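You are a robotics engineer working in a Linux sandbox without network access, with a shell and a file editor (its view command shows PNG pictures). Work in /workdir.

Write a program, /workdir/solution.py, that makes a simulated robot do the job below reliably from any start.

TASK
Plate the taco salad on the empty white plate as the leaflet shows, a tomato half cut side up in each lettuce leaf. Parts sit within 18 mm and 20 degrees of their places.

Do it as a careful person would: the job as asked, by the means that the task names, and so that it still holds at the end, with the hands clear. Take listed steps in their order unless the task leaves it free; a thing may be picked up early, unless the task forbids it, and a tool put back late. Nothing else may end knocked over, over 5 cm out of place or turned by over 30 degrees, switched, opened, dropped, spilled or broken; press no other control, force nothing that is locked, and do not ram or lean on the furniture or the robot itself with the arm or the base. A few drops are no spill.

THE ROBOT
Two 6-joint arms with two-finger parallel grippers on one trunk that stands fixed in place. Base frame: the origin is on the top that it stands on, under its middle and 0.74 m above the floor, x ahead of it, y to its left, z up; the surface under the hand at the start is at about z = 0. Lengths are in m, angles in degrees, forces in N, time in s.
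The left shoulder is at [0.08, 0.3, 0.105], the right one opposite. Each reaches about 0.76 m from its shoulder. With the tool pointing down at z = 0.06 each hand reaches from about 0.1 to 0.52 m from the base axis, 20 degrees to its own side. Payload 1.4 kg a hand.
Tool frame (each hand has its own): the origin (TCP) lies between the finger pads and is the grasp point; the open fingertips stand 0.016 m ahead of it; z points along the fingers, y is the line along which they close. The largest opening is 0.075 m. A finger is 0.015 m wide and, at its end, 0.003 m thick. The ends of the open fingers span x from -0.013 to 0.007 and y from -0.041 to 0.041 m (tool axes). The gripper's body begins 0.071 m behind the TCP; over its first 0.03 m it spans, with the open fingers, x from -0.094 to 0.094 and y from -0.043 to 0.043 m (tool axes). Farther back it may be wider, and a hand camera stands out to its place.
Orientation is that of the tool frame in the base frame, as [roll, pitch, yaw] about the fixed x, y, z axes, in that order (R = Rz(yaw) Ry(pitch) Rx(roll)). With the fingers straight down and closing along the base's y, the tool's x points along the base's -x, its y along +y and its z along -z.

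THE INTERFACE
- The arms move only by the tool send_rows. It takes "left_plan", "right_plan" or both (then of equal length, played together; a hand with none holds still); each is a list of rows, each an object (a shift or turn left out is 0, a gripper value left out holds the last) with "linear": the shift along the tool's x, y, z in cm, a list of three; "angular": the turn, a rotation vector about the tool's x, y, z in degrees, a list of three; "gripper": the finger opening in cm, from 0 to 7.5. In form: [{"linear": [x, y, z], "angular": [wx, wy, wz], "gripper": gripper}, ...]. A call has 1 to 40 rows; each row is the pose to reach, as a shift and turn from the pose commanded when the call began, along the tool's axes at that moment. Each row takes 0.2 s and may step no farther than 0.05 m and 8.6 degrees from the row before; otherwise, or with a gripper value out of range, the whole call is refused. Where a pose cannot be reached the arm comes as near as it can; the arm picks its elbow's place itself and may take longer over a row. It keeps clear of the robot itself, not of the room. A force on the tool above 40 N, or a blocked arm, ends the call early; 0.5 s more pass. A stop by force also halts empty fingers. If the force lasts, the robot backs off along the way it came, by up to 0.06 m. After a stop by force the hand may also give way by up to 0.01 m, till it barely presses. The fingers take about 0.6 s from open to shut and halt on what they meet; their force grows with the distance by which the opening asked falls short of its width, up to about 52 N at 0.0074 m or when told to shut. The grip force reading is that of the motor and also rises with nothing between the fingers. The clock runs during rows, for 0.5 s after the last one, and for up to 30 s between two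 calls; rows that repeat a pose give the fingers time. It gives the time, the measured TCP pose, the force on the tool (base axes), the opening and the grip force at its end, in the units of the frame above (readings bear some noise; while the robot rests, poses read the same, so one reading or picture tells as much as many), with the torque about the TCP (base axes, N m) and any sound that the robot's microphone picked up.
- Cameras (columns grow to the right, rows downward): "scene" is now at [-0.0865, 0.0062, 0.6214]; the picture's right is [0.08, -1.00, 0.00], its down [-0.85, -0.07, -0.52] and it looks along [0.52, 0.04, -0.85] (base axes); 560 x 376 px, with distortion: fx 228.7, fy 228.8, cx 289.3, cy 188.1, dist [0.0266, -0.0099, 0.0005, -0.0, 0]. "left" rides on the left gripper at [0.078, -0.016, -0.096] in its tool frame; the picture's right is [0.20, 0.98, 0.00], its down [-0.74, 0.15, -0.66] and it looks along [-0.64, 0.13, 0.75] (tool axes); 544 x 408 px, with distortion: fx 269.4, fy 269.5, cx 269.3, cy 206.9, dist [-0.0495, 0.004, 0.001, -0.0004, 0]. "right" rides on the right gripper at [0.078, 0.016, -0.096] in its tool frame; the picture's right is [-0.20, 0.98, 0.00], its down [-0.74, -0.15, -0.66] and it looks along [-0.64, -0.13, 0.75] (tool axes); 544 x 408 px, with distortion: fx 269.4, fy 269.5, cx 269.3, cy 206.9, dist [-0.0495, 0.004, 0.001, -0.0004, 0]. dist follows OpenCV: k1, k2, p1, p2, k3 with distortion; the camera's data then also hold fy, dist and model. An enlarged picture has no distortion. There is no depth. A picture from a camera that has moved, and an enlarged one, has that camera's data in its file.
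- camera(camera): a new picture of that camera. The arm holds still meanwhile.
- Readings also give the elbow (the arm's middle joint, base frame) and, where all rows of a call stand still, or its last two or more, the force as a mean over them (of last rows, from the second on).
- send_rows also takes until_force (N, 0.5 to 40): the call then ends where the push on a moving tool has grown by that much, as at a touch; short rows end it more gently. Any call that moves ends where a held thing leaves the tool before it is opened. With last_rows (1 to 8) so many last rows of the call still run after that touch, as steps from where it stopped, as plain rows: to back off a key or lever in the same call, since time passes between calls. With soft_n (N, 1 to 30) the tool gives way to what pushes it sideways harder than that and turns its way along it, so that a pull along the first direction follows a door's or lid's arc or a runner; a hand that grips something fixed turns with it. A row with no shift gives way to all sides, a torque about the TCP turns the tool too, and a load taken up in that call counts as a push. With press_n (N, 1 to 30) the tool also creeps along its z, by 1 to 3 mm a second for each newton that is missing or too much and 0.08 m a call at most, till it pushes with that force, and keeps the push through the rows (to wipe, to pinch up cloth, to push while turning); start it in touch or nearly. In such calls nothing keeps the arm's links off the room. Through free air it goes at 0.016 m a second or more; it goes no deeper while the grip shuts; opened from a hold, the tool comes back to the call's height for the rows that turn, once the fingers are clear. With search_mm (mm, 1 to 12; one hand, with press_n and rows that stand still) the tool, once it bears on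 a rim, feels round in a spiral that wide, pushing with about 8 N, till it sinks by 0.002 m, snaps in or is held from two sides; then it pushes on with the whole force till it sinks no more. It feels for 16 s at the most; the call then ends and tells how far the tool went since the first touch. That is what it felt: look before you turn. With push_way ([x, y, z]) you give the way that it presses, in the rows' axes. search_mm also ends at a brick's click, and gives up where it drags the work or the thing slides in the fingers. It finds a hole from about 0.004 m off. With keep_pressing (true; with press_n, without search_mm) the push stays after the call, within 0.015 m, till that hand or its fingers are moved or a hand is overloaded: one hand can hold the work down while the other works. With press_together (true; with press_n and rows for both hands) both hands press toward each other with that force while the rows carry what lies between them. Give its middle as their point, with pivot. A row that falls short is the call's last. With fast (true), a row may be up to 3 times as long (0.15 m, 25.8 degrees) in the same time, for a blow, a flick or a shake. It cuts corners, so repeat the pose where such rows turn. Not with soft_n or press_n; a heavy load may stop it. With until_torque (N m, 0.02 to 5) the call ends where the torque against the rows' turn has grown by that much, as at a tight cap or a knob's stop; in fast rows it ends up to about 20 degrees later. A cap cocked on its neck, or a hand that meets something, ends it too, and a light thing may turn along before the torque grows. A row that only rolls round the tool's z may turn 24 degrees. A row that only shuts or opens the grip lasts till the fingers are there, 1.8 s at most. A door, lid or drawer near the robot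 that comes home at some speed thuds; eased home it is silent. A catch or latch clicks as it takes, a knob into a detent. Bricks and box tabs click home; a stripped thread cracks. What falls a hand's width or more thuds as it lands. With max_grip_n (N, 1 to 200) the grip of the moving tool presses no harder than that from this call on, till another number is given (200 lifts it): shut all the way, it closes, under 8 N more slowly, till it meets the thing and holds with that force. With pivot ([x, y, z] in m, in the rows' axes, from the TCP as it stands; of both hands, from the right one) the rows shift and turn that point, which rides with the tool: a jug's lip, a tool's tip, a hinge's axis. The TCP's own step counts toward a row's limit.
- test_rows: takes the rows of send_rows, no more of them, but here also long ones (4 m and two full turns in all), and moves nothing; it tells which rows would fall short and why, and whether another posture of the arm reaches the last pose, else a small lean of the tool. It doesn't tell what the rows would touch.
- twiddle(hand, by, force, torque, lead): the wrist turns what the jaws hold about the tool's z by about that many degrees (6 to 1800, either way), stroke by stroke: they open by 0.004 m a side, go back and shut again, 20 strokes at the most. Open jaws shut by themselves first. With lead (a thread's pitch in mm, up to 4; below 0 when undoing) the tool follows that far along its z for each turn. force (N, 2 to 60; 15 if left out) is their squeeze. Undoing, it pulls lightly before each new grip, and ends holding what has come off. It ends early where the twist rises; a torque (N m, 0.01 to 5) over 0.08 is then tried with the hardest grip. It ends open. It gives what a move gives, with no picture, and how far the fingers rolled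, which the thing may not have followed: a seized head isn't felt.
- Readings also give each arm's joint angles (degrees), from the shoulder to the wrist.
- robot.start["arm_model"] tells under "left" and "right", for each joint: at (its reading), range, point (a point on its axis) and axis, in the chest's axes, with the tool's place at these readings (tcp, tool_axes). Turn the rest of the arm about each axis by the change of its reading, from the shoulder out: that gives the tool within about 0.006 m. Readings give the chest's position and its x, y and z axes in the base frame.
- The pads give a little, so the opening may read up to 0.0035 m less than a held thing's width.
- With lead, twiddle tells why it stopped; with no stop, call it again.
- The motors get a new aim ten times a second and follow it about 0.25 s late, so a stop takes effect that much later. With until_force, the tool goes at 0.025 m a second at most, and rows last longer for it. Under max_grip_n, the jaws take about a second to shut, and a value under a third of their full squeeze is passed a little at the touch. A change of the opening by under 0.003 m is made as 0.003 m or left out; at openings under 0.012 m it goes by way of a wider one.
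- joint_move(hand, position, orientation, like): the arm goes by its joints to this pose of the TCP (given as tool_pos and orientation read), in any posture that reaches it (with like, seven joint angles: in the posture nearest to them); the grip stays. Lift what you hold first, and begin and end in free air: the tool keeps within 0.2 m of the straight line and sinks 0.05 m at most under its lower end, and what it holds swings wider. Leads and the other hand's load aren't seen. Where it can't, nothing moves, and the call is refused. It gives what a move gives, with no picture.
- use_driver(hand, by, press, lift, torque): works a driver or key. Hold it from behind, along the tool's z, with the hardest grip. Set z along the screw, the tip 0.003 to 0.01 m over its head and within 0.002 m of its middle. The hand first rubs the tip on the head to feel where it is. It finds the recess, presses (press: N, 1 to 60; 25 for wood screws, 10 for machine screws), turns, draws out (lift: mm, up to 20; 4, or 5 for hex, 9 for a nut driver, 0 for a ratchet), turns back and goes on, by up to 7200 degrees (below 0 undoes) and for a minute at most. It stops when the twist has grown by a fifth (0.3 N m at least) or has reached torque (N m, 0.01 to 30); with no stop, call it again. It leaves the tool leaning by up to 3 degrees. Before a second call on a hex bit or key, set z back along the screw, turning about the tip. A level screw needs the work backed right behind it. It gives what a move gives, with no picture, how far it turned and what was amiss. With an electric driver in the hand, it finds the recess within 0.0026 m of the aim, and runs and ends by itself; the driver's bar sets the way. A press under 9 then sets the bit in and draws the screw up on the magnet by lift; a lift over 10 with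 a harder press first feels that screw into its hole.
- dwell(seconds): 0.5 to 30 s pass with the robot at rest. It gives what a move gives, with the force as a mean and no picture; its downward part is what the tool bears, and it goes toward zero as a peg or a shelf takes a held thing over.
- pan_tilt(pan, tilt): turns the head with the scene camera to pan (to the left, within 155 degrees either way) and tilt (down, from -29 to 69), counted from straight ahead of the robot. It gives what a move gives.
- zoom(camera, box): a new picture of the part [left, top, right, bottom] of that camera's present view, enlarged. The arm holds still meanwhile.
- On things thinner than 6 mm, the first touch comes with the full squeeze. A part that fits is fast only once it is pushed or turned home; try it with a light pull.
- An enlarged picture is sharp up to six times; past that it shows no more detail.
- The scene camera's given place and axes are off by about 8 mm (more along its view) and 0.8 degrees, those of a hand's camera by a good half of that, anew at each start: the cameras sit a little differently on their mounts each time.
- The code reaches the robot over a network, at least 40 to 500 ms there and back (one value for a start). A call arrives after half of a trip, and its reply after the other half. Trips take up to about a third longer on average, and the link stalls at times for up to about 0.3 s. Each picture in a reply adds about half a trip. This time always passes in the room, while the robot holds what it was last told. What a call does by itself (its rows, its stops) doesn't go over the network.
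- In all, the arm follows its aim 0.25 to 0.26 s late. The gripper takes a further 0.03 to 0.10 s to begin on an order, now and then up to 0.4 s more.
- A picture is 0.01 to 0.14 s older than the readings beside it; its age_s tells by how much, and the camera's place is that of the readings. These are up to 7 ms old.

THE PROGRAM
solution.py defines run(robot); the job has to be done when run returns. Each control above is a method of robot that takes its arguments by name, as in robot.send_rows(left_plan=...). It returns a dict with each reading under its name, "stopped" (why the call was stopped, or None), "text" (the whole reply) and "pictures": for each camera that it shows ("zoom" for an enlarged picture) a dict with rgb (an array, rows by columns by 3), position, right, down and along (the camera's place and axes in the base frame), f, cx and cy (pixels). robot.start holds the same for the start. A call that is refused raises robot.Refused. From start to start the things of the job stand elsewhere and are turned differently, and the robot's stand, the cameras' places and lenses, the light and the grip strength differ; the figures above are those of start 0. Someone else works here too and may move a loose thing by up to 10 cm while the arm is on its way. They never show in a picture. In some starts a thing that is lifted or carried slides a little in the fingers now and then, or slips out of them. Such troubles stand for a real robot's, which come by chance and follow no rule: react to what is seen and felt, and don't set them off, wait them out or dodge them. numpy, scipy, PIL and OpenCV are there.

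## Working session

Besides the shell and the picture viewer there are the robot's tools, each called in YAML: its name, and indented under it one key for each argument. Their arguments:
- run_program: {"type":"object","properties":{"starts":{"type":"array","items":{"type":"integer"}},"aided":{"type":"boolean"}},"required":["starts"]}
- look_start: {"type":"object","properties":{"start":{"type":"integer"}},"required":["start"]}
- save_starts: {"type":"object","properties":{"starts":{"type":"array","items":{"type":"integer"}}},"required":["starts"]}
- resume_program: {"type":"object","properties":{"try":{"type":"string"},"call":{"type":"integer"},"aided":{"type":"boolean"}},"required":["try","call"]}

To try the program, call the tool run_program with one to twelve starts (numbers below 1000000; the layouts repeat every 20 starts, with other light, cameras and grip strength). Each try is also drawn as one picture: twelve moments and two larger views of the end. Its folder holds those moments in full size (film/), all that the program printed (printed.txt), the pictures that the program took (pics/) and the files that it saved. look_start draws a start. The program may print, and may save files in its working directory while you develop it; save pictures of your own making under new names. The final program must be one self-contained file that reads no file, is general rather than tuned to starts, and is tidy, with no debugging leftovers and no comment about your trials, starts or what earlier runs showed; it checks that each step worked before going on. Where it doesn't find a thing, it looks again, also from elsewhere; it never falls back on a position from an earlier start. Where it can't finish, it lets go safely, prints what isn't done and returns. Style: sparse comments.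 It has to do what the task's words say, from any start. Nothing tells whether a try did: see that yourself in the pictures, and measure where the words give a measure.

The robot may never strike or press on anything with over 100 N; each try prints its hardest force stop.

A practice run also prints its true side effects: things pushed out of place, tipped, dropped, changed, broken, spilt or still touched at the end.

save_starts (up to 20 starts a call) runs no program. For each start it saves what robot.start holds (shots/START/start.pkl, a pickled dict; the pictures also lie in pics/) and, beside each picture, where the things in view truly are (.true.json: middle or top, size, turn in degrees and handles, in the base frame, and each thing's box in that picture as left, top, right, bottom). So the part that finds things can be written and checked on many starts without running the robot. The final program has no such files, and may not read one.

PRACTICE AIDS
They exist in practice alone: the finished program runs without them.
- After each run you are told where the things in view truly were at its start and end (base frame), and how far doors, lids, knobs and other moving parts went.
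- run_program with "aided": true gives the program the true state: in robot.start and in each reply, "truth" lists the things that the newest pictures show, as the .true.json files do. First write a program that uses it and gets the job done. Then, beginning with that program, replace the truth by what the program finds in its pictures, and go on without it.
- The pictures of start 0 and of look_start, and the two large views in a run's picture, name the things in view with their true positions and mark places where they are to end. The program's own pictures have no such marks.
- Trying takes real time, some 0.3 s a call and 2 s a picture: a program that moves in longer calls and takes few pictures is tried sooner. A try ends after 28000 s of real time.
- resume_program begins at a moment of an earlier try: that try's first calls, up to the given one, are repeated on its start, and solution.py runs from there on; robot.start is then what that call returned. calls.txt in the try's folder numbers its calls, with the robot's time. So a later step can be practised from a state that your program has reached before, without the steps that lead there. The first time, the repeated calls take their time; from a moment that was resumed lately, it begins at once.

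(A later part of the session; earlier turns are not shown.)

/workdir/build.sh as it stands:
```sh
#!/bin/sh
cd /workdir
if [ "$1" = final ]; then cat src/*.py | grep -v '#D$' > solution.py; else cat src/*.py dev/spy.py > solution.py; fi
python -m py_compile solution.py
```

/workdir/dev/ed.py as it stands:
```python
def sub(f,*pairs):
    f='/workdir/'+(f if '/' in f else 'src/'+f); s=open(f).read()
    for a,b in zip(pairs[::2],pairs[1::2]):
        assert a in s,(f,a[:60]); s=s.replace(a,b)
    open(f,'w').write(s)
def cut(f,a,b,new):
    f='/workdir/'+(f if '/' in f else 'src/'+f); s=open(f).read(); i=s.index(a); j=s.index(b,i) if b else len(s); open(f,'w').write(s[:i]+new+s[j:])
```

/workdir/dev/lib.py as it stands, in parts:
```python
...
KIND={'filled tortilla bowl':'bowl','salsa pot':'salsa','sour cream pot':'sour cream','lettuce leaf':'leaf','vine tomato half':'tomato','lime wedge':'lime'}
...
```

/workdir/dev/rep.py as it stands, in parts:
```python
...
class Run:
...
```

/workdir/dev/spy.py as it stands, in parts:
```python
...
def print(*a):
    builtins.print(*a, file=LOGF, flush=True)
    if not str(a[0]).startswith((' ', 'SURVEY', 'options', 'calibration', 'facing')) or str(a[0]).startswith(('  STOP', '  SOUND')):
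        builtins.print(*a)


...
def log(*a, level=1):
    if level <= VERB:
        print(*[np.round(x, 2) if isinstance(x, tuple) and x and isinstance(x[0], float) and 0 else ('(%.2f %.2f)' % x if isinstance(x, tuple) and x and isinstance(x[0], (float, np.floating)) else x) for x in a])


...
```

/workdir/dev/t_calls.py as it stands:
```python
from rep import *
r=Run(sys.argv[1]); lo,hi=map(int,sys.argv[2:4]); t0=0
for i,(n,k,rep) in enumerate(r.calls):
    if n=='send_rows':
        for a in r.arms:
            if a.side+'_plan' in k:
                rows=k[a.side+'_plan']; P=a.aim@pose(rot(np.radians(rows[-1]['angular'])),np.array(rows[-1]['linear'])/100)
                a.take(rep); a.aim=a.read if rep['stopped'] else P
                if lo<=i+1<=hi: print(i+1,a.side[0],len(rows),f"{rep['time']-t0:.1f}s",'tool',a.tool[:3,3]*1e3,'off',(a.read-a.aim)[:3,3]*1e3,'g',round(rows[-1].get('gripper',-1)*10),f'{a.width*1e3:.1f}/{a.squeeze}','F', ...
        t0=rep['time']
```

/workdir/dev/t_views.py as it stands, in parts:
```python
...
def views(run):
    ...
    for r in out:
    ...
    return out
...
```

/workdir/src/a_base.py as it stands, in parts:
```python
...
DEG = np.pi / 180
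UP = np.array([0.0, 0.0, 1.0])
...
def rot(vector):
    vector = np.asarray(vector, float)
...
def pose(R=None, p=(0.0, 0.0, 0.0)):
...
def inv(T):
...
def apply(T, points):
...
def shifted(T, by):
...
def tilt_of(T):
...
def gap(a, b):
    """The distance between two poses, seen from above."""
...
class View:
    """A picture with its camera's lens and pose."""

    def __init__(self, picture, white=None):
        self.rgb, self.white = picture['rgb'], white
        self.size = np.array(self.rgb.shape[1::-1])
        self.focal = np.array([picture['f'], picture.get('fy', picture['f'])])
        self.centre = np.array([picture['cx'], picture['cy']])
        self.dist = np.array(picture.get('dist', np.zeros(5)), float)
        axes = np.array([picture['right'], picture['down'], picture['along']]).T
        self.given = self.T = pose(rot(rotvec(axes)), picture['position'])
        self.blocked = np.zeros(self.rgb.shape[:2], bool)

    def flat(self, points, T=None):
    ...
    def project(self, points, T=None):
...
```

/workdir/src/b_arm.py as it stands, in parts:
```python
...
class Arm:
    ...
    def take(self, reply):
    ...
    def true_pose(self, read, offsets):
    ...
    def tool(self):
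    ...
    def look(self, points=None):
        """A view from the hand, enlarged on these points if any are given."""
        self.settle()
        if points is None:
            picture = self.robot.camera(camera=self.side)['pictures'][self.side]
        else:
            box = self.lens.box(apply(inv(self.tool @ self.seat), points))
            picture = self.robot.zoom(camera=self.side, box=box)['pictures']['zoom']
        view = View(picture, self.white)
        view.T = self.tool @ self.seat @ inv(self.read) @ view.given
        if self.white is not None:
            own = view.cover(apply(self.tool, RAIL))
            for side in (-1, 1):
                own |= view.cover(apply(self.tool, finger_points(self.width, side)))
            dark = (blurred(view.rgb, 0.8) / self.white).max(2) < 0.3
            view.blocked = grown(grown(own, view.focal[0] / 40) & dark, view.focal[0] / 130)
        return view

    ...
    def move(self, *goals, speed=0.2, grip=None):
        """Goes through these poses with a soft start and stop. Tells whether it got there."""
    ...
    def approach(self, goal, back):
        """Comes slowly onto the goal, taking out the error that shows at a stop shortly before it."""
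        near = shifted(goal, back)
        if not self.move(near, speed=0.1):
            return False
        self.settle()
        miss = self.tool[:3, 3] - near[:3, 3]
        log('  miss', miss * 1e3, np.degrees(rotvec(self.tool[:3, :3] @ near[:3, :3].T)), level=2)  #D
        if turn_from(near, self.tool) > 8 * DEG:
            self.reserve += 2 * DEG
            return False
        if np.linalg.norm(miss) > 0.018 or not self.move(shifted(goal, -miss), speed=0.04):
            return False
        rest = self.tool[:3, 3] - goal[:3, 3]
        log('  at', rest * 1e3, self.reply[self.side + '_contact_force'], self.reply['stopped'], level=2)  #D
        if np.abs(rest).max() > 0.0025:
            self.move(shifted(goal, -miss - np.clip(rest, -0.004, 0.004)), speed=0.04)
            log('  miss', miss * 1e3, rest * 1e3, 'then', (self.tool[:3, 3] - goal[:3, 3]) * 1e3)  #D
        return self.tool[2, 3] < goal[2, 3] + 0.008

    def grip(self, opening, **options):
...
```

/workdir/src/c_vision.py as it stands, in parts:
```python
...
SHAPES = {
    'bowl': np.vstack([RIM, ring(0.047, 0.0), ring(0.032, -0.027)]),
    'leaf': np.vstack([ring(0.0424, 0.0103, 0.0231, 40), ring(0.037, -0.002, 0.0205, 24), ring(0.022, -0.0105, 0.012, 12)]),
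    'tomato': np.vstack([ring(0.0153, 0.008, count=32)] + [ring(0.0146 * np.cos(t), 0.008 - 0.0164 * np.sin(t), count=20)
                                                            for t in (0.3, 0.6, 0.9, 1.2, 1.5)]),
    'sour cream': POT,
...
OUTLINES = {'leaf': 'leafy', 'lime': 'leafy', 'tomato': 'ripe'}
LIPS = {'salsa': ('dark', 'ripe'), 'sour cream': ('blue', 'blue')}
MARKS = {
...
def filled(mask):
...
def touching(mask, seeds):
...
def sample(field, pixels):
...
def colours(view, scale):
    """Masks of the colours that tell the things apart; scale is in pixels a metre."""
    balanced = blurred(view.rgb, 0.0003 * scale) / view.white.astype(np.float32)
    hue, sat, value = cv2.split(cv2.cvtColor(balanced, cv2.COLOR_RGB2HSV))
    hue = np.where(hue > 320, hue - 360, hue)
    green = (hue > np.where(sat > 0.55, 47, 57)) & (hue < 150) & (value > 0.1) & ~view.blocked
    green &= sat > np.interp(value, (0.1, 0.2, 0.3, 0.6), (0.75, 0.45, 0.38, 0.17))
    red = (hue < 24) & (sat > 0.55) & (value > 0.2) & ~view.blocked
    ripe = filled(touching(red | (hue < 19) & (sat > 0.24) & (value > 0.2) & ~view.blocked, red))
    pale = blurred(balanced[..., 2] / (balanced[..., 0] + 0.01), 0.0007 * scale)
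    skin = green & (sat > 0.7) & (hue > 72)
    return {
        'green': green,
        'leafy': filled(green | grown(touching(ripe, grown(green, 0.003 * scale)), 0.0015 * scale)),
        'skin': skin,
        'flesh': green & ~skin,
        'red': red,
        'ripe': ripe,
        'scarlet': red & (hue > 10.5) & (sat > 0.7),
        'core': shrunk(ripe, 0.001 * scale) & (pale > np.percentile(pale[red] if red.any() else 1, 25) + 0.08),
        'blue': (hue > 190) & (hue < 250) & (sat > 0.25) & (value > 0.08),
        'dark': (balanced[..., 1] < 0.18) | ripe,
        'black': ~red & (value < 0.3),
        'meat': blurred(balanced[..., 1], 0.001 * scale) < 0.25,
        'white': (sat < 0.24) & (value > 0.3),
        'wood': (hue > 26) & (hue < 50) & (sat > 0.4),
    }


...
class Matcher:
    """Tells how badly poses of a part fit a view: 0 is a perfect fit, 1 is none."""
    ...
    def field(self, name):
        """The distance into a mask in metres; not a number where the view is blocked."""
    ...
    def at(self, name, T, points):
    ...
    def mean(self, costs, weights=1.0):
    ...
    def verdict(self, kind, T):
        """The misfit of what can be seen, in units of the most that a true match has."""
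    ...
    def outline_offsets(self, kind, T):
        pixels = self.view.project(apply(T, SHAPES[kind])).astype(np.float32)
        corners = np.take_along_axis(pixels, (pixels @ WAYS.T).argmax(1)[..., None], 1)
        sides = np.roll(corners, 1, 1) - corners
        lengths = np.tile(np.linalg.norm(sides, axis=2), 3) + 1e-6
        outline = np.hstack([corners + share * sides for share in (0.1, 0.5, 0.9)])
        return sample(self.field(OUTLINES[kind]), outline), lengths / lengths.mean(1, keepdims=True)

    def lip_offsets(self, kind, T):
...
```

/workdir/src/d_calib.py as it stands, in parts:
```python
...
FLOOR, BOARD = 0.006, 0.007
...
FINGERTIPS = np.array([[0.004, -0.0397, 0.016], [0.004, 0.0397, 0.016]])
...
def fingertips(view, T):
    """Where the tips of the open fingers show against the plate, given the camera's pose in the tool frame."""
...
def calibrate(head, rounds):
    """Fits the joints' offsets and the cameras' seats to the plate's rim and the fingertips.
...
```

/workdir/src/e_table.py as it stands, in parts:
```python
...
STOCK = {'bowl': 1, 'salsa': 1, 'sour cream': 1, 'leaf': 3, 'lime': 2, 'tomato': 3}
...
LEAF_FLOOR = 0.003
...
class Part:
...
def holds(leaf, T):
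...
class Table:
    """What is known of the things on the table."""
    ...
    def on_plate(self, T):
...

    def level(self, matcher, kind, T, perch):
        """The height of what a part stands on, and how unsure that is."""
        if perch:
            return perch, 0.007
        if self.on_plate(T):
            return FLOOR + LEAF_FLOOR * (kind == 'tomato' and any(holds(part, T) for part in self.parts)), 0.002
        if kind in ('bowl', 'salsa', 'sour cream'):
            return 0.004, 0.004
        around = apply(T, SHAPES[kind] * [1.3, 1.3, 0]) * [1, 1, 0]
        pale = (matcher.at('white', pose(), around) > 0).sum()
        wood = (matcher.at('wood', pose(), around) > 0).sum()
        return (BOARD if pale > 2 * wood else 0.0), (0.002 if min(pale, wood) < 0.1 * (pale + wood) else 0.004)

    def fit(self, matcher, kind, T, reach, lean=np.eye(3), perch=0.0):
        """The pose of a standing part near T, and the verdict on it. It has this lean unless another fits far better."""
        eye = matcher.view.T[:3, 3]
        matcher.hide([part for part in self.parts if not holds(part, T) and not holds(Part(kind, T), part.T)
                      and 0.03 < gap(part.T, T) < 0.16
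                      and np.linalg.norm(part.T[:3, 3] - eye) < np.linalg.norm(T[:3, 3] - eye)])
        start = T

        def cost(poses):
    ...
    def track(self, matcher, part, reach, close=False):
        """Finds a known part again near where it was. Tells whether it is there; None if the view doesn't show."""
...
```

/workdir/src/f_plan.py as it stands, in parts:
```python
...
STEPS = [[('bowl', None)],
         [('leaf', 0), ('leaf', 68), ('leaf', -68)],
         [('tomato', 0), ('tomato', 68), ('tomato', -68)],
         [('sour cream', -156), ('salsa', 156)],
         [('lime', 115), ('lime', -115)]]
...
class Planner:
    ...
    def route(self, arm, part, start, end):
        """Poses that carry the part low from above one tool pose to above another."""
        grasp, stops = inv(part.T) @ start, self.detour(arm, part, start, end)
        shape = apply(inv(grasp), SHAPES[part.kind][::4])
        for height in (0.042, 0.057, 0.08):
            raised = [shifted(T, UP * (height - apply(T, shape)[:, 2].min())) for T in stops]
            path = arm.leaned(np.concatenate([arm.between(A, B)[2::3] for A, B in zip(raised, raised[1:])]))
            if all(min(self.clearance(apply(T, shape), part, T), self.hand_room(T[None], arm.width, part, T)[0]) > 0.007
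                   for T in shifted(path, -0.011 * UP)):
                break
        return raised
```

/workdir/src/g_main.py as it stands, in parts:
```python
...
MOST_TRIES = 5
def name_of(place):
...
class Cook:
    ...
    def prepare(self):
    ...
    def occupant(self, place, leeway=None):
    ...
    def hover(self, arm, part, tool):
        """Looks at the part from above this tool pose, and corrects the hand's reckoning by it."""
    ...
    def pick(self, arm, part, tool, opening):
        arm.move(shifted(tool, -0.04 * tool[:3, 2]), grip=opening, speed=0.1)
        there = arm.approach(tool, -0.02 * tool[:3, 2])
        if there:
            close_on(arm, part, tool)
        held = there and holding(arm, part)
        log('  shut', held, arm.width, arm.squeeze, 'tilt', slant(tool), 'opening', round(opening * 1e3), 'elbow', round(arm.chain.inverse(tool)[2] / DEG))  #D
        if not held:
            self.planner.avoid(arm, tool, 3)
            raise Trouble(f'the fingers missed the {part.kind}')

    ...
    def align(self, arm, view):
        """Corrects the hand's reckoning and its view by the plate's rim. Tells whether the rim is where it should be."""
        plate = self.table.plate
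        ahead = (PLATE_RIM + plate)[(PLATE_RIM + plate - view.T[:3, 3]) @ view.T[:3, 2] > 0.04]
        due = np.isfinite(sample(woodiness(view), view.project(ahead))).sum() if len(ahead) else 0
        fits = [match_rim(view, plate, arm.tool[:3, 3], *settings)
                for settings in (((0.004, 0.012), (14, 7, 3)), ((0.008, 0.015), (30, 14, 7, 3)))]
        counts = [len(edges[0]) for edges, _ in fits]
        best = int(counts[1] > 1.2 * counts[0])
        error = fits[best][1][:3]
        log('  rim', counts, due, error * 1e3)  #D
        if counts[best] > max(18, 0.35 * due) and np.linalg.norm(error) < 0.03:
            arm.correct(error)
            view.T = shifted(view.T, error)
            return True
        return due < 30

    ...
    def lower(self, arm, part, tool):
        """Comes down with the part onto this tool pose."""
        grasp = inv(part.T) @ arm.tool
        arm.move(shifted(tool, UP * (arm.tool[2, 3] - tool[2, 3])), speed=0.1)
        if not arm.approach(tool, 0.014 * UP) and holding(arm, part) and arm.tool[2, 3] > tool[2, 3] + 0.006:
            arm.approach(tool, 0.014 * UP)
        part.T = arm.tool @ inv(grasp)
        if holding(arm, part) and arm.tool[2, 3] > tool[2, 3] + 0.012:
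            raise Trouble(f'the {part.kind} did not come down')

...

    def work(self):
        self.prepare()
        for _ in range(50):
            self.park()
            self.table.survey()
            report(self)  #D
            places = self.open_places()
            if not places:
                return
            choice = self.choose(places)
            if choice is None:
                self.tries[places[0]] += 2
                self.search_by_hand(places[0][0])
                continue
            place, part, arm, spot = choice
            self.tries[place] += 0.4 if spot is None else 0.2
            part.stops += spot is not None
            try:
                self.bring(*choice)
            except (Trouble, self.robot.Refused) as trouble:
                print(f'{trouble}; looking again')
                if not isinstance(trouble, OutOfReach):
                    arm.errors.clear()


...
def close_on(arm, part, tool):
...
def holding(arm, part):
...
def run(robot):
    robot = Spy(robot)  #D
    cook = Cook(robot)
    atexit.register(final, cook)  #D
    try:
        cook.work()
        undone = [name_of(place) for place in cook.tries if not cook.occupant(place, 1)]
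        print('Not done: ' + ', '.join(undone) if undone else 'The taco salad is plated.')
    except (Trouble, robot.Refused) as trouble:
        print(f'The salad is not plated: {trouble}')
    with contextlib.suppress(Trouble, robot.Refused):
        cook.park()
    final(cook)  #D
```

View /tmp/a.png

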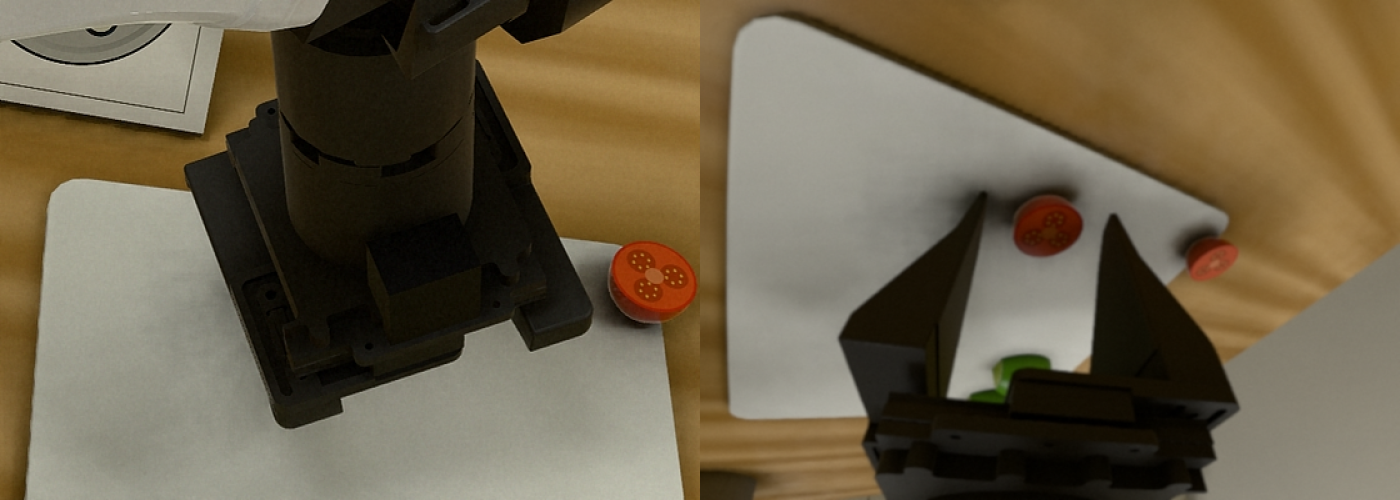

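```bash
cd /workdir/dev; cat > t_cal2.py <<'E'
from rep import *
import lib
def rounds_of(r):
    rounds=[]; shots=[]; full=None; last=None
    class H: pass
    head=H()
    for i,(n,k,rep) in enumerate(r.calls):
        if n=='camera' and k['camera']!='scene':
            a=r.arms[k['camera']=='right']; a.take(last); shots.append((View(rep['pictures'][a.side]),a.read)); arm=a
        elif n=='camera': head.view=View(rep['pictures']['scene'])
        elif n=='zoom' and shots:
            rounds=[x for x in rounds if x[0] is not arm]+[(arm,shots,View(rep['pictures']['zoom']))]; shots=[]
            if len(rounds)==2 and not any(c[0]=='camera' and c[1]['camera']!='scene' for c in r.calls[i:i+5]): break
        if 'left_tool_pos' in rep: last=rep
    return head,rounds
RUNS=[os.path.basename(d) for d in sorted(glob.glob('/workdir/runs/06[49]_*')+glob.glob('/workdir/runs/070_*')) if '069_start46' not in d and '069_start44' not in d and '064_start2' not in d]
if __name__=='__main__':
    lib.VERB=0
    for name in RUNS:
        r=Run(name); head,rounds=rounds_of(r); calibrate(head,rounds)
        tp=[t['centre'] for t in r.start['truth'] if 'plate' in t['name']][0]
        out=f"{name[4:]:8} head {head.seat[:3,3]*1e3}"
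        for arm,shots,ov in rounds:
            v,read=shots[0]; G=inv(read)@v.given
            tips=np.array([fingertips(v,inv(read)@v.given) for v,read in shots]); t=np.nanmedian(tips,0); p=v.project(FINGERTIPS,G)
            dz=(arm.true_pose(shots[1][1],arm.offsets)-shots[1][1])[2,3]
            seat=(arm.seat@arm.mount-arm.mount)[:3,3]
            out+=f" | sep {np.linalg.norm(t[0]-t[1])-np.linalg.norm(p[0]-p[1]):5.1f} sd {np.nanstd(tips,0).max():.1f} cam {arm.mount[:3,:3].T@seat*1e3} dz {dz*1e3:4.1f}"
        print(out)
E
python t_cal2.py
```

```text
start1   head [ 3.5  0.7 11.9] | sep   3.9 sd 0.4 cam [-0.9 -2.3  3.8] dz -2.5 | sep   6.7 sd 0.0 cam [ 2.1 -0.3  5.4] dz -1.4
start10  head [-0.6  2.1 -5.3] | sep   2.4 sd 0.1 cam [-0.4 -0.4  1.1] dz  1.1 | sep  -6.5 sd 0.5 cam [-1.1 -0.2 -5.5] dz -3.8
start12  head [ 0.6 -0.4 -9.8] | sep  -1.9 sd 0.1 cam [-7.8  2.  -1.5] dz -1.5 | sep   8.2 sd 0.1 cam [-0.5  1.1  5.8] dz  0.5
start34  head [-2.2  1.1  5. ] | sep  11.5 sd 0.1 cam [0.4 6.3 9.6] dz -0.6 | sep  10.5 sd 0.1 cam [-0.7 -1.2  7.9] dz -4.8
start7   head [ 4.3  0.4 -2.1] | sep  10.6 sd 0.1 cam [-2.9  2.3  7.6] dz  0.8 | sep  -5.9 sd 0.1 cam [-0.3 -1.9 -4.6] dz -2.0
start2   head [1.7 2.2 3.1] | sep   1.4 sd 0.1 cam [-2.2  0.7  1.5] dz -0.4 | sep   3.8 sd 0.1 cam [ 1.  -0.6  3.4] dz -2.2
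start40  head [1.3 3.6 1. ] | sep  -5.6 sd 0.1 cam [ 0.2 -3.  -5.5] dz  0.3 | sep   9.2 sd 0.1 cam [-1.2 -3.5  7.2] dz -0.8
start43  head [ 1.6 -2.9 -6.8] | sep   4.2 sd 0.1 cam [-4.8  0.3  3.4] dz -0.5 | sep   0.7 sd 0.1 cam [0.4 4.6 0.7] dz -1.9
start45  head [1.1 1.3 4.1] | sep   0.5 sd 0.4 cam [-3.7 -3.2  1.8] dz -0.6 | sep  -2.7 sd 0.4 cam [-1.   1.  -2.3] dz -2.0
start48  head [ 0.3 -0.7  1.6] | sep  18.2 sd 0.5 cam [ 2.1  7.5 13.2] dz -0.2 | sep   0.7 sd 0.1 cam [-3.8  5.9  0.2] dz -1.2
start49  head [ 0.4 -1.5  7.2] | sep  -8.7 sd 0.0 cam [ 1.6  0.1 -8.1] dz -0.1 | sep   5.2 sd 0.1 cam [ 0.1 -2.9  4.4] dz -3.6
start44  head [  2.1  -0.4 -13.8] | sep  -1.7 sd 0.1 cam [-1.2  1.5 -1.6] dz -0.3 | sep   4.7 sd 0.5 cam [1.5 1.7 4. ] dz -3.5
start46  head [-0.1  2.1 12.5] | sep  -9.3 sd 0.5 cam [ 1.1 -2.5 -7.4] dz  1.0 | sep  -4.9 sd 0.1 cam [ 3.4 -1.9 -4.3] dz -6.0
start51  head [ 0.9 -2.5 -3.9] | sep   3.1 sd 0.1 cam [-0.6  1.8  3.2] dz -2.3 | sep  -0.7 sd 0.1 cam [-3.5  2.5 -1.3] dz -1.3
start53  head [ 2.3  2.3 12.1] | sep -14.0 sd 0.4 cam [ -1.3   5.3 -12.1] dz  0.5 | sep   0.3 sd 0.1 cam [-1.7 -0.1  0.1] dz -6.0
start54  head [-1.1 -0.3  9.4] | sep   6.6 sd 0.5 cam [-4.4  4.5  5.5] dz -0.6 | sep   2.2 sd 0.1 cam [ 2.5 -1.1  2.1] dz -3.6
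start55  head [-1.4 -1.3  5.7] | sep   5.6 sd 0.5 cam [ 3.4 -5.8  3.6] dz  1.0 | sep   6.7 sd 0.1 cam [-4.5  1.4  5. ] dz -1.6
start56  head [-0.9 -1.2 11.1] | sep   9.5 sd 0.1 cam [-4.3  2.4  6.6] dz -0.6 | sep -14.4 sd 0.4 cam [  4.2   0.8 -12.6] dz -0.7
start57  head [-1.   0.3 11.4] | sep  -5.7 sd 0.5 cam [-0.1 -1.9 -4.9] dz  0.2 | sep  14.4 sd 0.4 cam [-3.5  0.5 10.7] dz -0.2
start58  head [-1.9 -2.7 -1. ] | sep  -3.0 sd 0.1 cam [ 3.   0.5 -3.8] dz -1.2 | sep   6.7 sd 0.1 cam [-1.3  3.2  5. ] dz -3.6
start59  head [ 1.6  1.7 -7.1] | sep   3.2 sd 0.0 cam [2.  0.3 1.7] dz -0.7 | sep  19.2 sd 0.1 cam [-1.8  3.1 14.2] dz -2.8
```

```bash
cd /workdir/dev; cat > /tmp/e.py <<'E'
import sys; sys.path.insert(0,'/workdir/dev')
from ed import *
sub('c_vision.py','''    ripe = filled(touching(red | (hue < 19) & (sat > 0.24) & (value > 0.2) & ~view.blocked, red))
''','''    pink = (hue < 19) & (sat > 0.24) & (value > 0.2) & ~view.blocked
    glare = (np.abs(hue) < 14) & (sat > 0.09) & (sat < 0.55) & (value > 0.9) & ~view.blocked
    ripe = filled(touching(red | pink | glare, red | glare & pink))
''',"        'red': red,\n","        'red': red | glare,\n")
E
python /tmp/e.py; cat > t_hover.py <<'E'
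from rep import *
from multiprocessing import Pool
import lib; lib.VERB=0
from t_cal2 import RUNS
def one(name):
    r=Run(name); out=[]
    for x in views(name):
        if x['label']!='hover': continue
        tr=min([q for q in x['truth'] if KIND.get(q['name'])==x['kind']] or [None],key=lambda q:np.linalg.norm(np.array(q['centre'])-x['T'][:3,3]) if q else 0)
        if tr is None or np.linalg.norm(np.array(tr['centre'])-x['T'][:3,3])>0.028: continue
        n,plate,parts=[p for p in r.parts if p[0]<x['n']][-1]
        row=[]
        for extra in EXTRA:
            t=Table(None); t.plate=plate; t.parts=[Part(*p) for p in parts if gap(p[1],x['before'])>0.015 or p[0]!=x['kind']]
            t.level=lambda *a,t=t:(lambda l,u:(l,np.hypot(u,extra)))(*Table.level(t,*a))
            p=Part(x['kind'],x['before']); s=t.track(Matcher(x['view'],p.T[:3,3]),p,0.012,True)
            row.append((p.verdict[0],tilt_of(p.T)/DEG-tr['tilt'],(p.T[2,3]-tr['centre'][2])*1e3))
        out.append((name,x['n'],x['kind'],x['side'],row))
    return out
EXTRA=[0,0.003,0.006]
if __name__=='__main__':
    res=sum(Pool(os.cpu_count()).map(one,RUNS),[]); pickle.dump(res,open('/tmp/hover.pkl','wb'))
    for k in STOCK:
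        a=np.array([x[4] for x in res if x[2]==k])
        print(k,len(a),*[f"| v {a[:,j,0].mean():.2f} p95 {np.percentile(a[:,j,0],95):.2f} tilt>9: {(abs(a[:,j,1])>9).sum()} z {a[:,j,2].mean():.1f}±{a[:,j,2].std():.1f}" for j in range(len(EXTRA))])
    for x in res:
        if (x[0],x[1]) in (('070_start53',277),('070_start53',474),('070_start55',203),('070_start55',209),('070_start57',259)): print(x[:4],np.round(x[4],2).tolist())
E
nproc; time python t_hover.py
```

```text
2
bowl 39 | v 0.44 p95 0.57 tilt>9: 0 z -1.6±2.5 | v 0.44 p95 0.56 tilt>9: 0 z -1.7±2.4 | v 0.43 p95 0.56 tilt>9: 0 z -1.8±2.4
salsa 21 | v 0.17 p95 0.26 tilt>9: 0 z 0.1±1.1 | v 0.16 p95 0.26 tilt>9: 0 z 0.0±1.0 | v 0.16 p95 0.26 tilt>9: 0 z -0.0±1.0
sour cream 22 | v 0.13 p95 0.21 tilt>9: 0 z -0.0±1.7 | v 0.13 p95 0.21 tilt>9: 0 z 0.0±1.7 | v 0.13 p95 0.21 tilt>9: 0 z -0.0±1.7
leaf 81 | v 0.51 p95 0.72 tilt>9: 10 z 1.1±2.2 | v 0.47 p95 0.61 tilt>9: 4 z 2.2±2.6 | v 0.44 p95 0.54 tilt>9: 3 z 3.0±3.0
lime 64 | v 0.39 p95 0.78 tilt>9: 12 z 1.5±1.2 | v 0.33 p95 0.65 tilt>9: 7 z 2.6±1.8 | v 0.29 p95 0.52 tilt>9: 6 z 3.3±2.4
tomato 80 | v 0.12 p95 0.24 tilt>9: 4 z 1.4±1.7 | v 0.09 p95 0.21 tilt>9: 2 z 2.4±2.0 | v 0.08 p95 0.20 tilt>9: 2 z 3.2±2.5
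('070_start53', 277, 'tomato', 'left') [[0.23, 20.45, 2.38], [0.15, 18.98, 4.3], [0.07, 0.0, 11.09]]
('070_start53', 474, 'lime', 'left') [[0.92, 10.51, 0.24], [0.65, 6.36, 5.83], [0.46, 0.0, 11.09]]
('070_start55', 203, 'tomato', 'right') [[0.09, 0.0, 1.35], [0.07, 0.0, 2.15], [0.07, 0.0, 2.51]]
('070_start55', 209, 'tomato', 'right') [[0.09, 0.0, 1.5], [0.06, 0.0, 2.32], [0.05, 0.0, 3.05]]
('070_start57', 259, 'tomato', 'right') [[0.14, 0.0, 0.3], [0.09, 0.0, 1.37], [0.08, 0.0, 2.43]]
real	1m7.619s
user	2m0.184s
sys	0m6.035s
```

```bash
cd /workdir/dev; cat > /tmp/e.py <<'E'
import sys; sys.path.insert(0,'/workdir/dev')
from ed import *
sub('c_vision.py','''        return sample(self.field(OUTLINES[kind]), outline), lengths / lengths.mean(1, keepdims=True)
''','''        return sample(self.field(OUTLINES[kind]), outline) - BLEED, lengths / lengths.mean(1, keepdims=True)
''','''LIPS = {''','''BLEED = 0.00035
LIPS = {''')
cut('e_table.py','    def level(self','    def fit(',
'''    def ground(self, matcher, kind, T):
        """The height of what a part stands on, and how unsure that is."""
        if self.on_plate(T):
            return FLOOR + LEAF_FLOOR * (kind == 'tomato' and any(holds(part, T) for part in self.parts)), 0.002
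        if kind in ('bowl', 'salsa', 'sour cream'):
            return 0.004, 0.004
        around = apply(T, SHAPES[kind] * [1.3, 1.3, 0]) * [1, 1, 0]
        pale = (matcher.at('white', pose(), around) > 0).sum()
        wood = (matcher.at('wood', pose(), around) > 0).sum()
        return (BOARD if pale > 2 * wood else 0.0), (0.002 if min(pale, wood) < 0.1 * (pale + wood) else 0.004)

    def level(self, matcher, kind, T, perch):
        level, unsure = (perch, 0.007) if perch else self.ground(matcher, kind, T)
        return level, np.hypot(unsure, matcher.view.height_doubt)

''')
sub('a_base.py','''        self.blocked = np.zeros(self.rgb.shape[:2], bool)
''','''        self.blocked, self.height_doubt = np.zeros(self.rgb.shape[:2], bool), 0.0
''','''    """A picture with its camera's lens and pose."""
''','''    """A picture with its camera's lens and pose."""
    height_doubt = 0  #D
''')
sub('b_arm.py','''        view.T = self.tool @ self.seat @ inv(self.read) @ view.given
''','''        view.T, view.height_doubt = self.tool @ self.seat @ inv(self.read) @ view.given, 0.005
''','''        """Comes slowly onto the goal, taking out the error that shows at a stop shortly before it."""
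''','''        """Comes slowly onto the goal, taking out the error that shows shortly before it. It presses on nothing."""
''','''        return self.tool[2, 3] < goal[2, 3] + 0.008
''','''        high = self.tool[2, 3] - goal[2, 3]
        if high > 0.0035:
            self.move(shifted(goal, [-miss[0], -miss[1], high + 0.001]), speed=0.04)
            log('  relieved', round(high * 1e3, 1), (self.tool[:3, 3] - goal[:3, 3]) * 1e3)  #D
        return True
''')
sub('g_main.py','''        there = arm.approach(tool, -0.02 * tool[:3, 2])
        if there:
            close_on(arm, part, tool)
''','''        there = arm.approach(tool, -0.02 * tool[:3, 2])
        high = arm.tool[2, 3] - tool[2, 3]
        there = there and high < (0.009 if part.kind == 'bowl' else 0.014)
        if there and high > 0.004 and part.kind != 'bowl':
            part.T = shifted(part.T, high * UP)
        if there:
            close_on(arm, part, tool)
''','''        if not arm.approach(tool, 0.014 * UP) and holding(arm, part) and arm.tool[2, 3] > tool[2, 3] + 0.006:
            arm.approach(tool, 0.014 * UP)
''','''        arm.approach(tool, 0.014 * UP)
        if holding(arm, part) and arm.tool[2, 3] > tool[2, 3] + 0.009:
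            arm.approach(tool, 0.014 * UP)
''','arm.tool[2, 3] > tool[2, 3] + 0.012:','arm.tool[2, 3] > tool[2, 3] + 0.014:',
'''    def work(self):
        self.prepare()
        for _ in range(50):
''','''    def undone(self):
        return [place for place in self.tries if not self.occupant(place, 1)]

    def work(self):
        for _ in range(50):
''','''        cook.work()
        undone = [name_of(place) for place in cook.tries if not cook.occupant(place, 1)]
''','''        cook.prepare()
        cook.work()
        if cook.undone():
            cook.tries.update(dict.fromkeys(cook.undone(), MOST_TRIES - 2))
            cook.work()
        undone = [name_of(place) for place in cook.undone()]
''')
E
python /tmp/e.py; sed -i 's/^EXTRA=.*/EXTRA=[0.005]/' t_hover.py; python t_hover.py; cd ..; ./build.sh
```

```text
bowl 39 | v 0.43 p95 0.56 tilt>9: 0 z -1.8±2.4
salsa 21 | v 0.16 p95 0.25 tilt>9: 0 z -0.0±1.0
sour cream 22 | v 0.13 p95 0.21 tilt>9: 0 z 0.0±1.7
leaf 81 | v 0.45 p95 0.56 tilt>9: 3 z 1.1±2.9
lime 64 | v 0.27 p95 0.52 tilt>9: 5 z 0.4±2.4
tomato 80 | v 0.07 p95 0.17 tilt>9: 2 z 0.0±2.3
('070_start53', 277, 'tomato', 'left') [[0.06, 0.0, 7.53]]
('070_start53', 474, 'lime', 'left') [[0.4, 0.0, 8.22]]
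('070_start55', 203, 'tomato', 'right') [[0.07, 0.0, -0.51]]
('070_start55', 209, 'tomato', 'right') [[0.05, 0.0, -0.19]]
('070_start57', 259, 'tomato', 'right') [[0.06, 0.0, -0.88]]
```

```bash
cd /workdir/dev; python - <<'E'
from ed import *
sub('g_main.py','''            view.T = shifted(view.T, error)
''','''            view.T, view.height_doubt = shifted(view.T, error), 0.002
''')
E
cd ..; ./build.sh; cat >> solution.py <<'E'
_init = Table.__init__
def _new(self, head):
    _init(self, head); self.fallen = {'bowl'}
Table.__init__ = _new
E
python dev/t_calls.py 070_start54 66 76 2>&1 | tail -8 || true; cd dev; python t_calls.py 070_start54 66 76
```

```text
66 l 17 4.2s tool [605.7 357.3  51.5] off [ 0.2  0.7 -2.6] g -10 7.4/2.6 F [0.5, 0.2, 0.9] 
67 l 5 1.7s tool [596.9 356.3  56.7] off [ -8.4  -0.4 -19.5] g -10 7.6/3.7 F [0.1, -0.4, -2.2] 
68 l 16 2.6s tool [495.4 246.8 103.8] off [0. 0. 0.] g -10 6.9/0.1 F [0.4, -0.6, -0.6] STOP
69 l 1 1.2s tool [495.1 246.8 103.6] off [-0.3  0.  -0.2] g 16 15.9/0.0 F [0.6, 0.2, 0.7] 
70 l 1 0.9s tool [495.1 246.8 103.6] off [-0.3  0.  -0.2] g -10 15.9/0.0 F [0.8, 0.1, 0.5] 
71 l 6 2.0s tool [482.1 247.6 148. ] off [-0.2  0.6 -1.9] g -10 15.9/0.0 F [0.4, -0.4, 0.3] 
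72 l 20 4.7s tool [-36.1 563.4 152.4] off [-0.2  0.2  2.4] g 75 75.0/0.1 F [1.1, -3.0, -2.8] 
66 l 17 4.2s tool [605.7 357.3  51.5] off [ 0.2  0.7 -2.6] g -10 7.4/2.6 F [0.5, 0.2, 0.9] 
67 l 5 1.7s tool [596.9 356.3  56.7] off [ -8.4  -0.4 -19.5] g -10 7.6/3.7 F [0.1, -0.4, -2.2] 
68 l 16 2.6s tool [495.4 246.8 103.8] off [0. 0. 0.] g -10 6.9/0.1 F [0.4, -0.6, -0.6] STOP
69 l 1 1.2s tool [495.1 246.8 103.6] off [-0.3  0.  -0.2] g 16 15.9/0.0 F [0.6, 0.2, 0.7] 
70 l 1 0.9s tool [495.1 246.8 103.6] off [-0.3  0.  -0.2] g -10 15.9/0.0 F [0.8, 0.1, 0.5] 
71 l 6 2.0s tool [482.1 247.6 148. ] off [-0.2  0.6 -1.9] g -10 15.9/0.0 F [0.4, -0.4, 0.3] 
72 l 20 4.7s tool [-36.1 563.4 152.4] off [-0.2  0.2  2.4] g 75 75.0/0.1 F [1.1, -3.0, -2.8] 
```

resume_program:
  try: "070_start54"
  call: 89
  aided: true

```text
start 54: the program crashed; ended at 147 s after 0 calls; force stops 0; side effects: none; picture: runs/072_start54/film.png
truly, at the start (base frame, m): serving plate middle [0.39, 0.113, 0.012], turned -138.0 degrees; filled tortilla bowl middle [0.66, 0.354, 0.034], turned -158.0 degrees; salsa pot middle [0.406, 0.377, 0.015], turned 48.0 degrees; sour cream pot middle [0.537, 0.289, 0.022], turned -126.0 degrees; lettuce leaf middle [0.169, 0.037, 0.018], turned 164.0 degrees; vine tomato half middle [0.044, -0.144, 0.01], turned -50.0 degrees; lettuce leaf middle [0.194, -0.087, 0.018], turned 135.0 degrees; vine tomato half middle [0.201, -0.277, 0.01], turned -179.0 degrees; lettuce leaf middle [0.296, -0.136, 0.018], turned -23.0 degrees; vine tomato half middle [0.17, -0.134, 0.015], turned -135.0 degrees; lime wedge middle [0.11, -0.117, 0.019], turned -135.0 degrees; lime wedge middle [0.072, -0.078, 0.019], turned -129.0 degrees; prep board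 middle [0.606, 0.291, 0.004], turned -142.0 degrees; prep board middle [0.18, -0.103, 0.004], turned -135.0 degrees; plating leaflet middle [0.584, -0.093, 0.133], turned -135.0 degrees; checked tea towel middle [0.78, 0.472, 0.024], its own corners [[0.769, 0.411, 0.001], [0.706, 0.57, 0.001], [0.679, 0.478, 0.001], [0.956, 0.386, 0.001]], 17% lying open
truly, at the end (base frame, m): serving plate middle [0.39, 0.113, 0.012], turned -138.0 degrees; filled tortilla bowl middle [0.551, 0.283, 0.064], turned -137.0 degrees; salsa pot middle [0.406, 0.377, 0.015], turned 48.0 degrees; sour cream pot middle [0.536, 0.288, 0.022], turned -125.0 degrees; lettuce leaf middle [0.169, 0.037, 0.018], turned 164.0 degrees; vine tomato half middle [0.044, -0.144, 0.01], turned -50.0 degrees; lettuce leaf middle [0.194, -0.087, 0.018], turned 135.0 degrees; vine tomato half middle [0.201, -0.277, 0.01], turned -179.0 degrees; lettuce leaf middle [0.296, -0.136, 0.018], turned -23.0 degrees; vine tomato half middle [0.17, -0.134, 0.015], turned -135.0 degrees; lime wedge middle [0.11, -0.117, 0.019], turned -135.0 degrees; lime wedge middle [0.072, -0.078, 0.019], turned -129.0 degrees
Traceback (most recent call last):
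  File "solution.py", line 1744, in run
    cook = Cook(robot)
  File "solution.py", line 1363, in __init__
    self.arms = [Arm(robot, side) for side in ('left', 'right')]
                 ~~~^^^^^^^^^^^^^
  File "solution.py", line 278, in __init__
    self.lens = View(robot.start['pictures'][side])
                     ~~~~~~~~~~~~~~~~~~~~~~~^^^^^^
KeyError: 'left'
```

```bash
cd /workdir/dev; cat mkresume.py; cat > /tmp/t1.py <<'E'
import sys; sys.path.insert(0,'/workdir/dev')
from rep import *
from t_cal2 import RUNS
for name in RUNS:
    r=Run(name); out=[]
    for i,(n,k,rep) in enumerate(r.calls):
        if n=='send_rows':
            for a in r.arms:
                if a.side+'_plan' in k:
                    rows=k[a.side+'_plan']; P=a.aim@pose(rot(np.radians(rows[-1]['angular'])),np.array(rows[-1]['linear'])/100)
                    a.take(rep); a.aim=a.read if rep['stopped'] else P
                    if a.width<0.009 and len(rows)>1: out.append('S' if rep['stopped'] else f"{(a.read-a.aim)[2,3]*1e3:.0f}({np.linalg.norm(a.read[:2,3]-a.chain.base[:2])*100:.0f})")
    print(name[4:],' '.join(out))
E
python /tmp/t1.py
```

```text
"""usage: mkresume.py RUN probe.py [prefix] -> solution.py that restores RUN's calibration and calls probe(cook)"""
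import pickle,glob,sys,base64,zlib,os
os.system('/workdir/build.sh')
d=glob.glob(f'/workdir/runs/{sys.argv[1]}')[0]
st,calls,parts,seat,white,leaflet,facing,arms=pickle.load(open(d+'/calls.pkl','rb'))
for p in st['pictures'].values(): p['rgb']=p['rgb']*0
blob=base64.b64encode(zlib.compress(pickle.dumps((st,parts[-1][1],seat,white,leaflet,facing,arms))))
src=open('/workdir/solution.py').read()
src+=f'''
BLOB={blob!r}
{sys.argv[3] if len(sys.argv)>3 else ''}
def run(robot):
    import base64,zlib
    st,plate,seat,white,leaflet,facing,arms=pickle.loads(zlib.decompress(base64.b64decode(BLOB)))
    robot=Spy(robot); robot.start=st
    cook=Cook(robot); atexit.register(final,cook)
    now=robot.dwell(seconds=0.5)
    for a,c in zip(cook.arms,arms):
        a.offsets,a.seat,a.white=c; a.take(now); a.aim=a.read
    t=cook.table; cook.head.seat,cook.head.white,t.leaflet,t.facing,t.plate=seat,white,leaflet,facing,plate
    cook.prepare=lambda:None
    probe(cook)
    final(cook)
'''+open(sys.argv[2]).read()
open('/workdir/solution.py','w').write(src)
start1 -3(31) S -3(31) -10(35) -12(35) -8(35) -4(35) -2(35) -3(32) -9(32) -2(37) -3(37) -1(37) 0(38) 0(38)
start10 -1(32) -11(31) -3(39) -7(32) -5(32) -6(32) S -1(33) -12(32) -2(39) -8(32) -5(32) -4(33) -1(33) 1(33) S S -12(33) -3(39) -8(33) -5(33) -4(33) S -1(34) -12(33) -3(40) -2(40) -2(40) -3(40)
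start12 -11(38) -14(38) -3(38) -3(38) -2(38) -1(38) -1(36) -2(36) -3(35) -9(35) -5(38) -5(39) -4(39) -2(39)
start34 -3(55) -20(54) -4(26) -3(26) -2(26) -1(26)
start7 -2(35) -11(34) -4(36) -6(36) -2(36) -3(35)
start2 -3(37) -12(36) -3(36) -4(36) -3(36) -3(36) -4(35) -8(35) -6(34) -6(34) -4(34) -3(34)
start40 -1(39) -7(39) -7(38) -9(38) -6(38) -5(38)
start43 -3(34) -12(33) -3(35) -3(35) -2(35) -1(35)
start45 -2(35) -8(34) -3(30) -3(30) -2(31) -1(30)
start48 -1(33) -9(33) -3(35) -5(35) -4(35) S
start49 0(35) -8(35) -6(30) -6(30) -4(29) -4(30)
start44 -4(32) -7(32) -7(25) -6(25) -6(25) -6(26) -4(27) -11(26) -4(48) -10(48) -9(48) -5(48) S
start46 S -1(38) -9(37) -2(34) -3(33) -2(33) -2(33)
start51 -3(27) -7(27) -3(35) -6(35) -2(35) -1(35)
start53 -7(37) -9(37) -4(21) -5(21) -5(21) -3(22)
start54 -3(55) -20(54) S
start55 -1(32) -8(32) -7(30) -7(31) -5(30) -4(31)
start56 -3(35) -12(34) -5(39) -8(38) -3(38) -3(38) -5(35) -9(34) -4(38) -3(39) -2(39) -3(39)
start57 -5(36) -9(35) -7(29) -7(30) -5(30) -2(31)
start58 0(31) -12(30) -3(35) -3(35) -3(35) -2(35)
start59 -3(30) -8(30) -7(28) -6(28) -5(27) -5(28) -3(28) -8(28) -4(34) -6(34) -1(34) -1(34)
```

```bash
cd /workdir/dev; python - <<'E'
from ed import *
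sub('f_plan.py','''        for height in (0.042, 0.057, 0.08):
''','''        sag = np.clip(arm.aim[2, 3] - arm.read[2, 3] + 0.002, 0.011, 0.025)
        for height in sag + np.array([0.031, 0.046, 0.069]):
''','shifted(path, -0.011 * UP)','shifted(path, -sag * UP)')
E
cat > /tmp/probe.py <<'E'

def probe(cook):
    cook.table.fallen = {'bowl'}
    del STEPS[1:]
    cook.work()
E
python mkresume.py 070_start54 /tmp/probe.py
```

```text
(no output)
```

resume_program:
  try: "070_start54"
  call: 89
  aided: true

```text
start 54: the program ran to its end; ended at 286 s after 103 calls; force stops 0; side effects: taco shell broken; picture: runs/073_start54/film.png
truly, at the start (base frame, m): serving plate middle [0.39, 0.113, 0.012], turned -138.0 degrees; filled tortilla bowl middle [0.66, 0.354, 0.034], turned -158.0 degrees; salsa pot middle [0.406, 0.377, 0.015], turned 48.0 degrees; sour cream pot middle [0.537, 0.289, 0.022], turned -126.0 degrees; lettuce leaf middle [0.169, 0.037, 0.018], turned 164.0 degrees; vine tomato half middle [0.044, -0.144, 0.01], turned -50.0 degrees; lettuce leaf middle [0.194, -0.087, 0.018], turned 135.0 degrees; vine tomato half middle [0.201, -0.277, 0.01], turned -179.0 degrees; lettuce leaf middle [0.296, -0.136, 0.018], turned -23.0 degrees; vine tomato half middle [0.17, -0.134, 0.015], turned -135.0 degrees; lime wedge middle [0.11, -0.117, 0.019], turned -135.0 degrees; lime wedge middle [0.072, -0.078, 0.019], turned -129.0 degrees; prep board middle [0.606, 0.291, 0.004], turned -142.0 degrees; prep board middle [0.18, -0.103, 0.004], turned -135.0 degrees; plating leaflet middle [0.584, -0.093, 0.133], turned -135.0 degrees; checked tea towel middle [0.78, 0.472, 0.024], its own corners [[0.769, 0.411, 0.001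], [0.706, 0.57, 0.001], [0.679, 0.478, 0.001], [0.956, 0.386, 0.001]], 17% lying open
truly, at the end (base frame, m): serving plate middle [0.39, 0.113, 0.012], turned -138.0 degrees; filled tortilla bowl middle [0.389, 0.107, 0.034], turned -135.0 degrees; salsa pot middle [0.406, 0.377, 0.015], turned 48.0 degrees; sour cream pot middle [0.502, 0.245, 0.019], turned -113.0 degrees; lettuce leaf middle [0.169, 0.037, 0.018], turned 164.0 degrees; vine tomato half middle [0.044, -0.144, 0.01], turned -50.0 degrees; lettuce leaf middle [0.194, -0.087, 0.018], turned 135.0 degrees; vine tomato half middle [0.201, -0.277, 0.01], turned -179.0 degrees; lettuce leaf middle [0.296, -0.136, 0.018], turned -23.0 degrees; vine tomato half middle [0.17, -0.134, 0.015], turned -135.0 degrees; lime wedge middle [0.11, -0.117, 0.019], turned -135.0 degrees; lime wedge middle [0.072, -0.078, 0.019], turned -129.0 degrees
FINAL tries {('bowl', None): 2.0} cpu 33
SCORE bow6/0t4
```

```bash
cd /workdir; cut -c1-190 runs/073_start54/log.txt | head -50; ./build.sh
```

```text
SURVEY 34 10 ['sour cream'] worst bowl 0.73 
options [(5.3, None, 'l', False), (1002.0, None, 'r', False)]
  perch 0.0 0.59 against 0.018 0.63
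  perch 0.018 0.59 against 0.0 0.59
  perch 0.034 0.52 against 0.0 0.59
  hover bowl True (0.59 0.85) shift [ -9.8  -0.8 -16.8] z 4.6 tilt 0 | err [ 10.9   1.6 -32.4] yaw -0 ttilt 0 z 0.064
  miss [1.2 1.7 9.9] [22.8 10.7 19.2] then [-0.5 -4.9 -3.8]
  narrowed 0.0083 32.1
  canted 0.0078 30.1
  canted 0.0078 29.4
  shut True 0.0078 29.4 tilt 28 opening 29 elbow 64
  in hand 0.85 [-6.7  3.4 -2.7] [-4.4  1.4 -0.7] 0.0071 26.5 | err [-4.6  6.2  0.7] yaw -28 ttilt 3 z 0.069
  rim [33, 33] 34 [-0.9 -1.  -1.9]
  set down 2.3 tilt 33 lean 0 off [ 0. -0.  0.] elbow 129
  rim [75, 75] 81 [ 0.2 -2.   0.3]
  put (0.45 1.00) [ 5.4 -0.8 -2.3] yaw 28 tilt 0 | err [-2.5  3.5 -3.3] yaw -1 ttilt 4 z 0.034
SURVEY 71 11  worst bowl 0.62 bow14/6
options [(2.5, None, 'l', False), (3.5, None, 'r', False)]
  hover bowl True (0.40 1.00) shift [ 1.2  0.  -3.4] z 2.1 tilt 0 | err [-3.6  3.1 -4.9] yaw -1 ttilt 4 z 0.034
  narrowed 0.0064 0.1
  canted 0.0069 2.3
  canted 0.0071 3.6
  shut True 0.0071 3.6 tilt 26 opening 29 elbow 129
  in hand 0.58 [-3.1  9.9 -0.3] [-7.5 -0.9 -2.5] 0.0071 3.4 | err [-3.   6.5 -4. ] yaw -1 ttilt 4 z 0.066
  rim [48, 48] 48 [1.3 0.4 1.5]
  set down 2.5 tilt 34 lean 0 off [0. 0. 0.] elbow 116
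  rim [77, 77] 80 [ 0.  -1.3  0.3]
  put (0.43 1.00) [ 1.4 -0.1 -1.7] yaw 1 tilt 0 | err [-1.5  4.2 -2.7] yaw -0 ttilt 4 z 0.034
SURVEY 102 11  worst lime 0.6 bow1/6
FINAL tries {('bowl', None): 2.0} cpu 33
SCORE bow6/0t4
```

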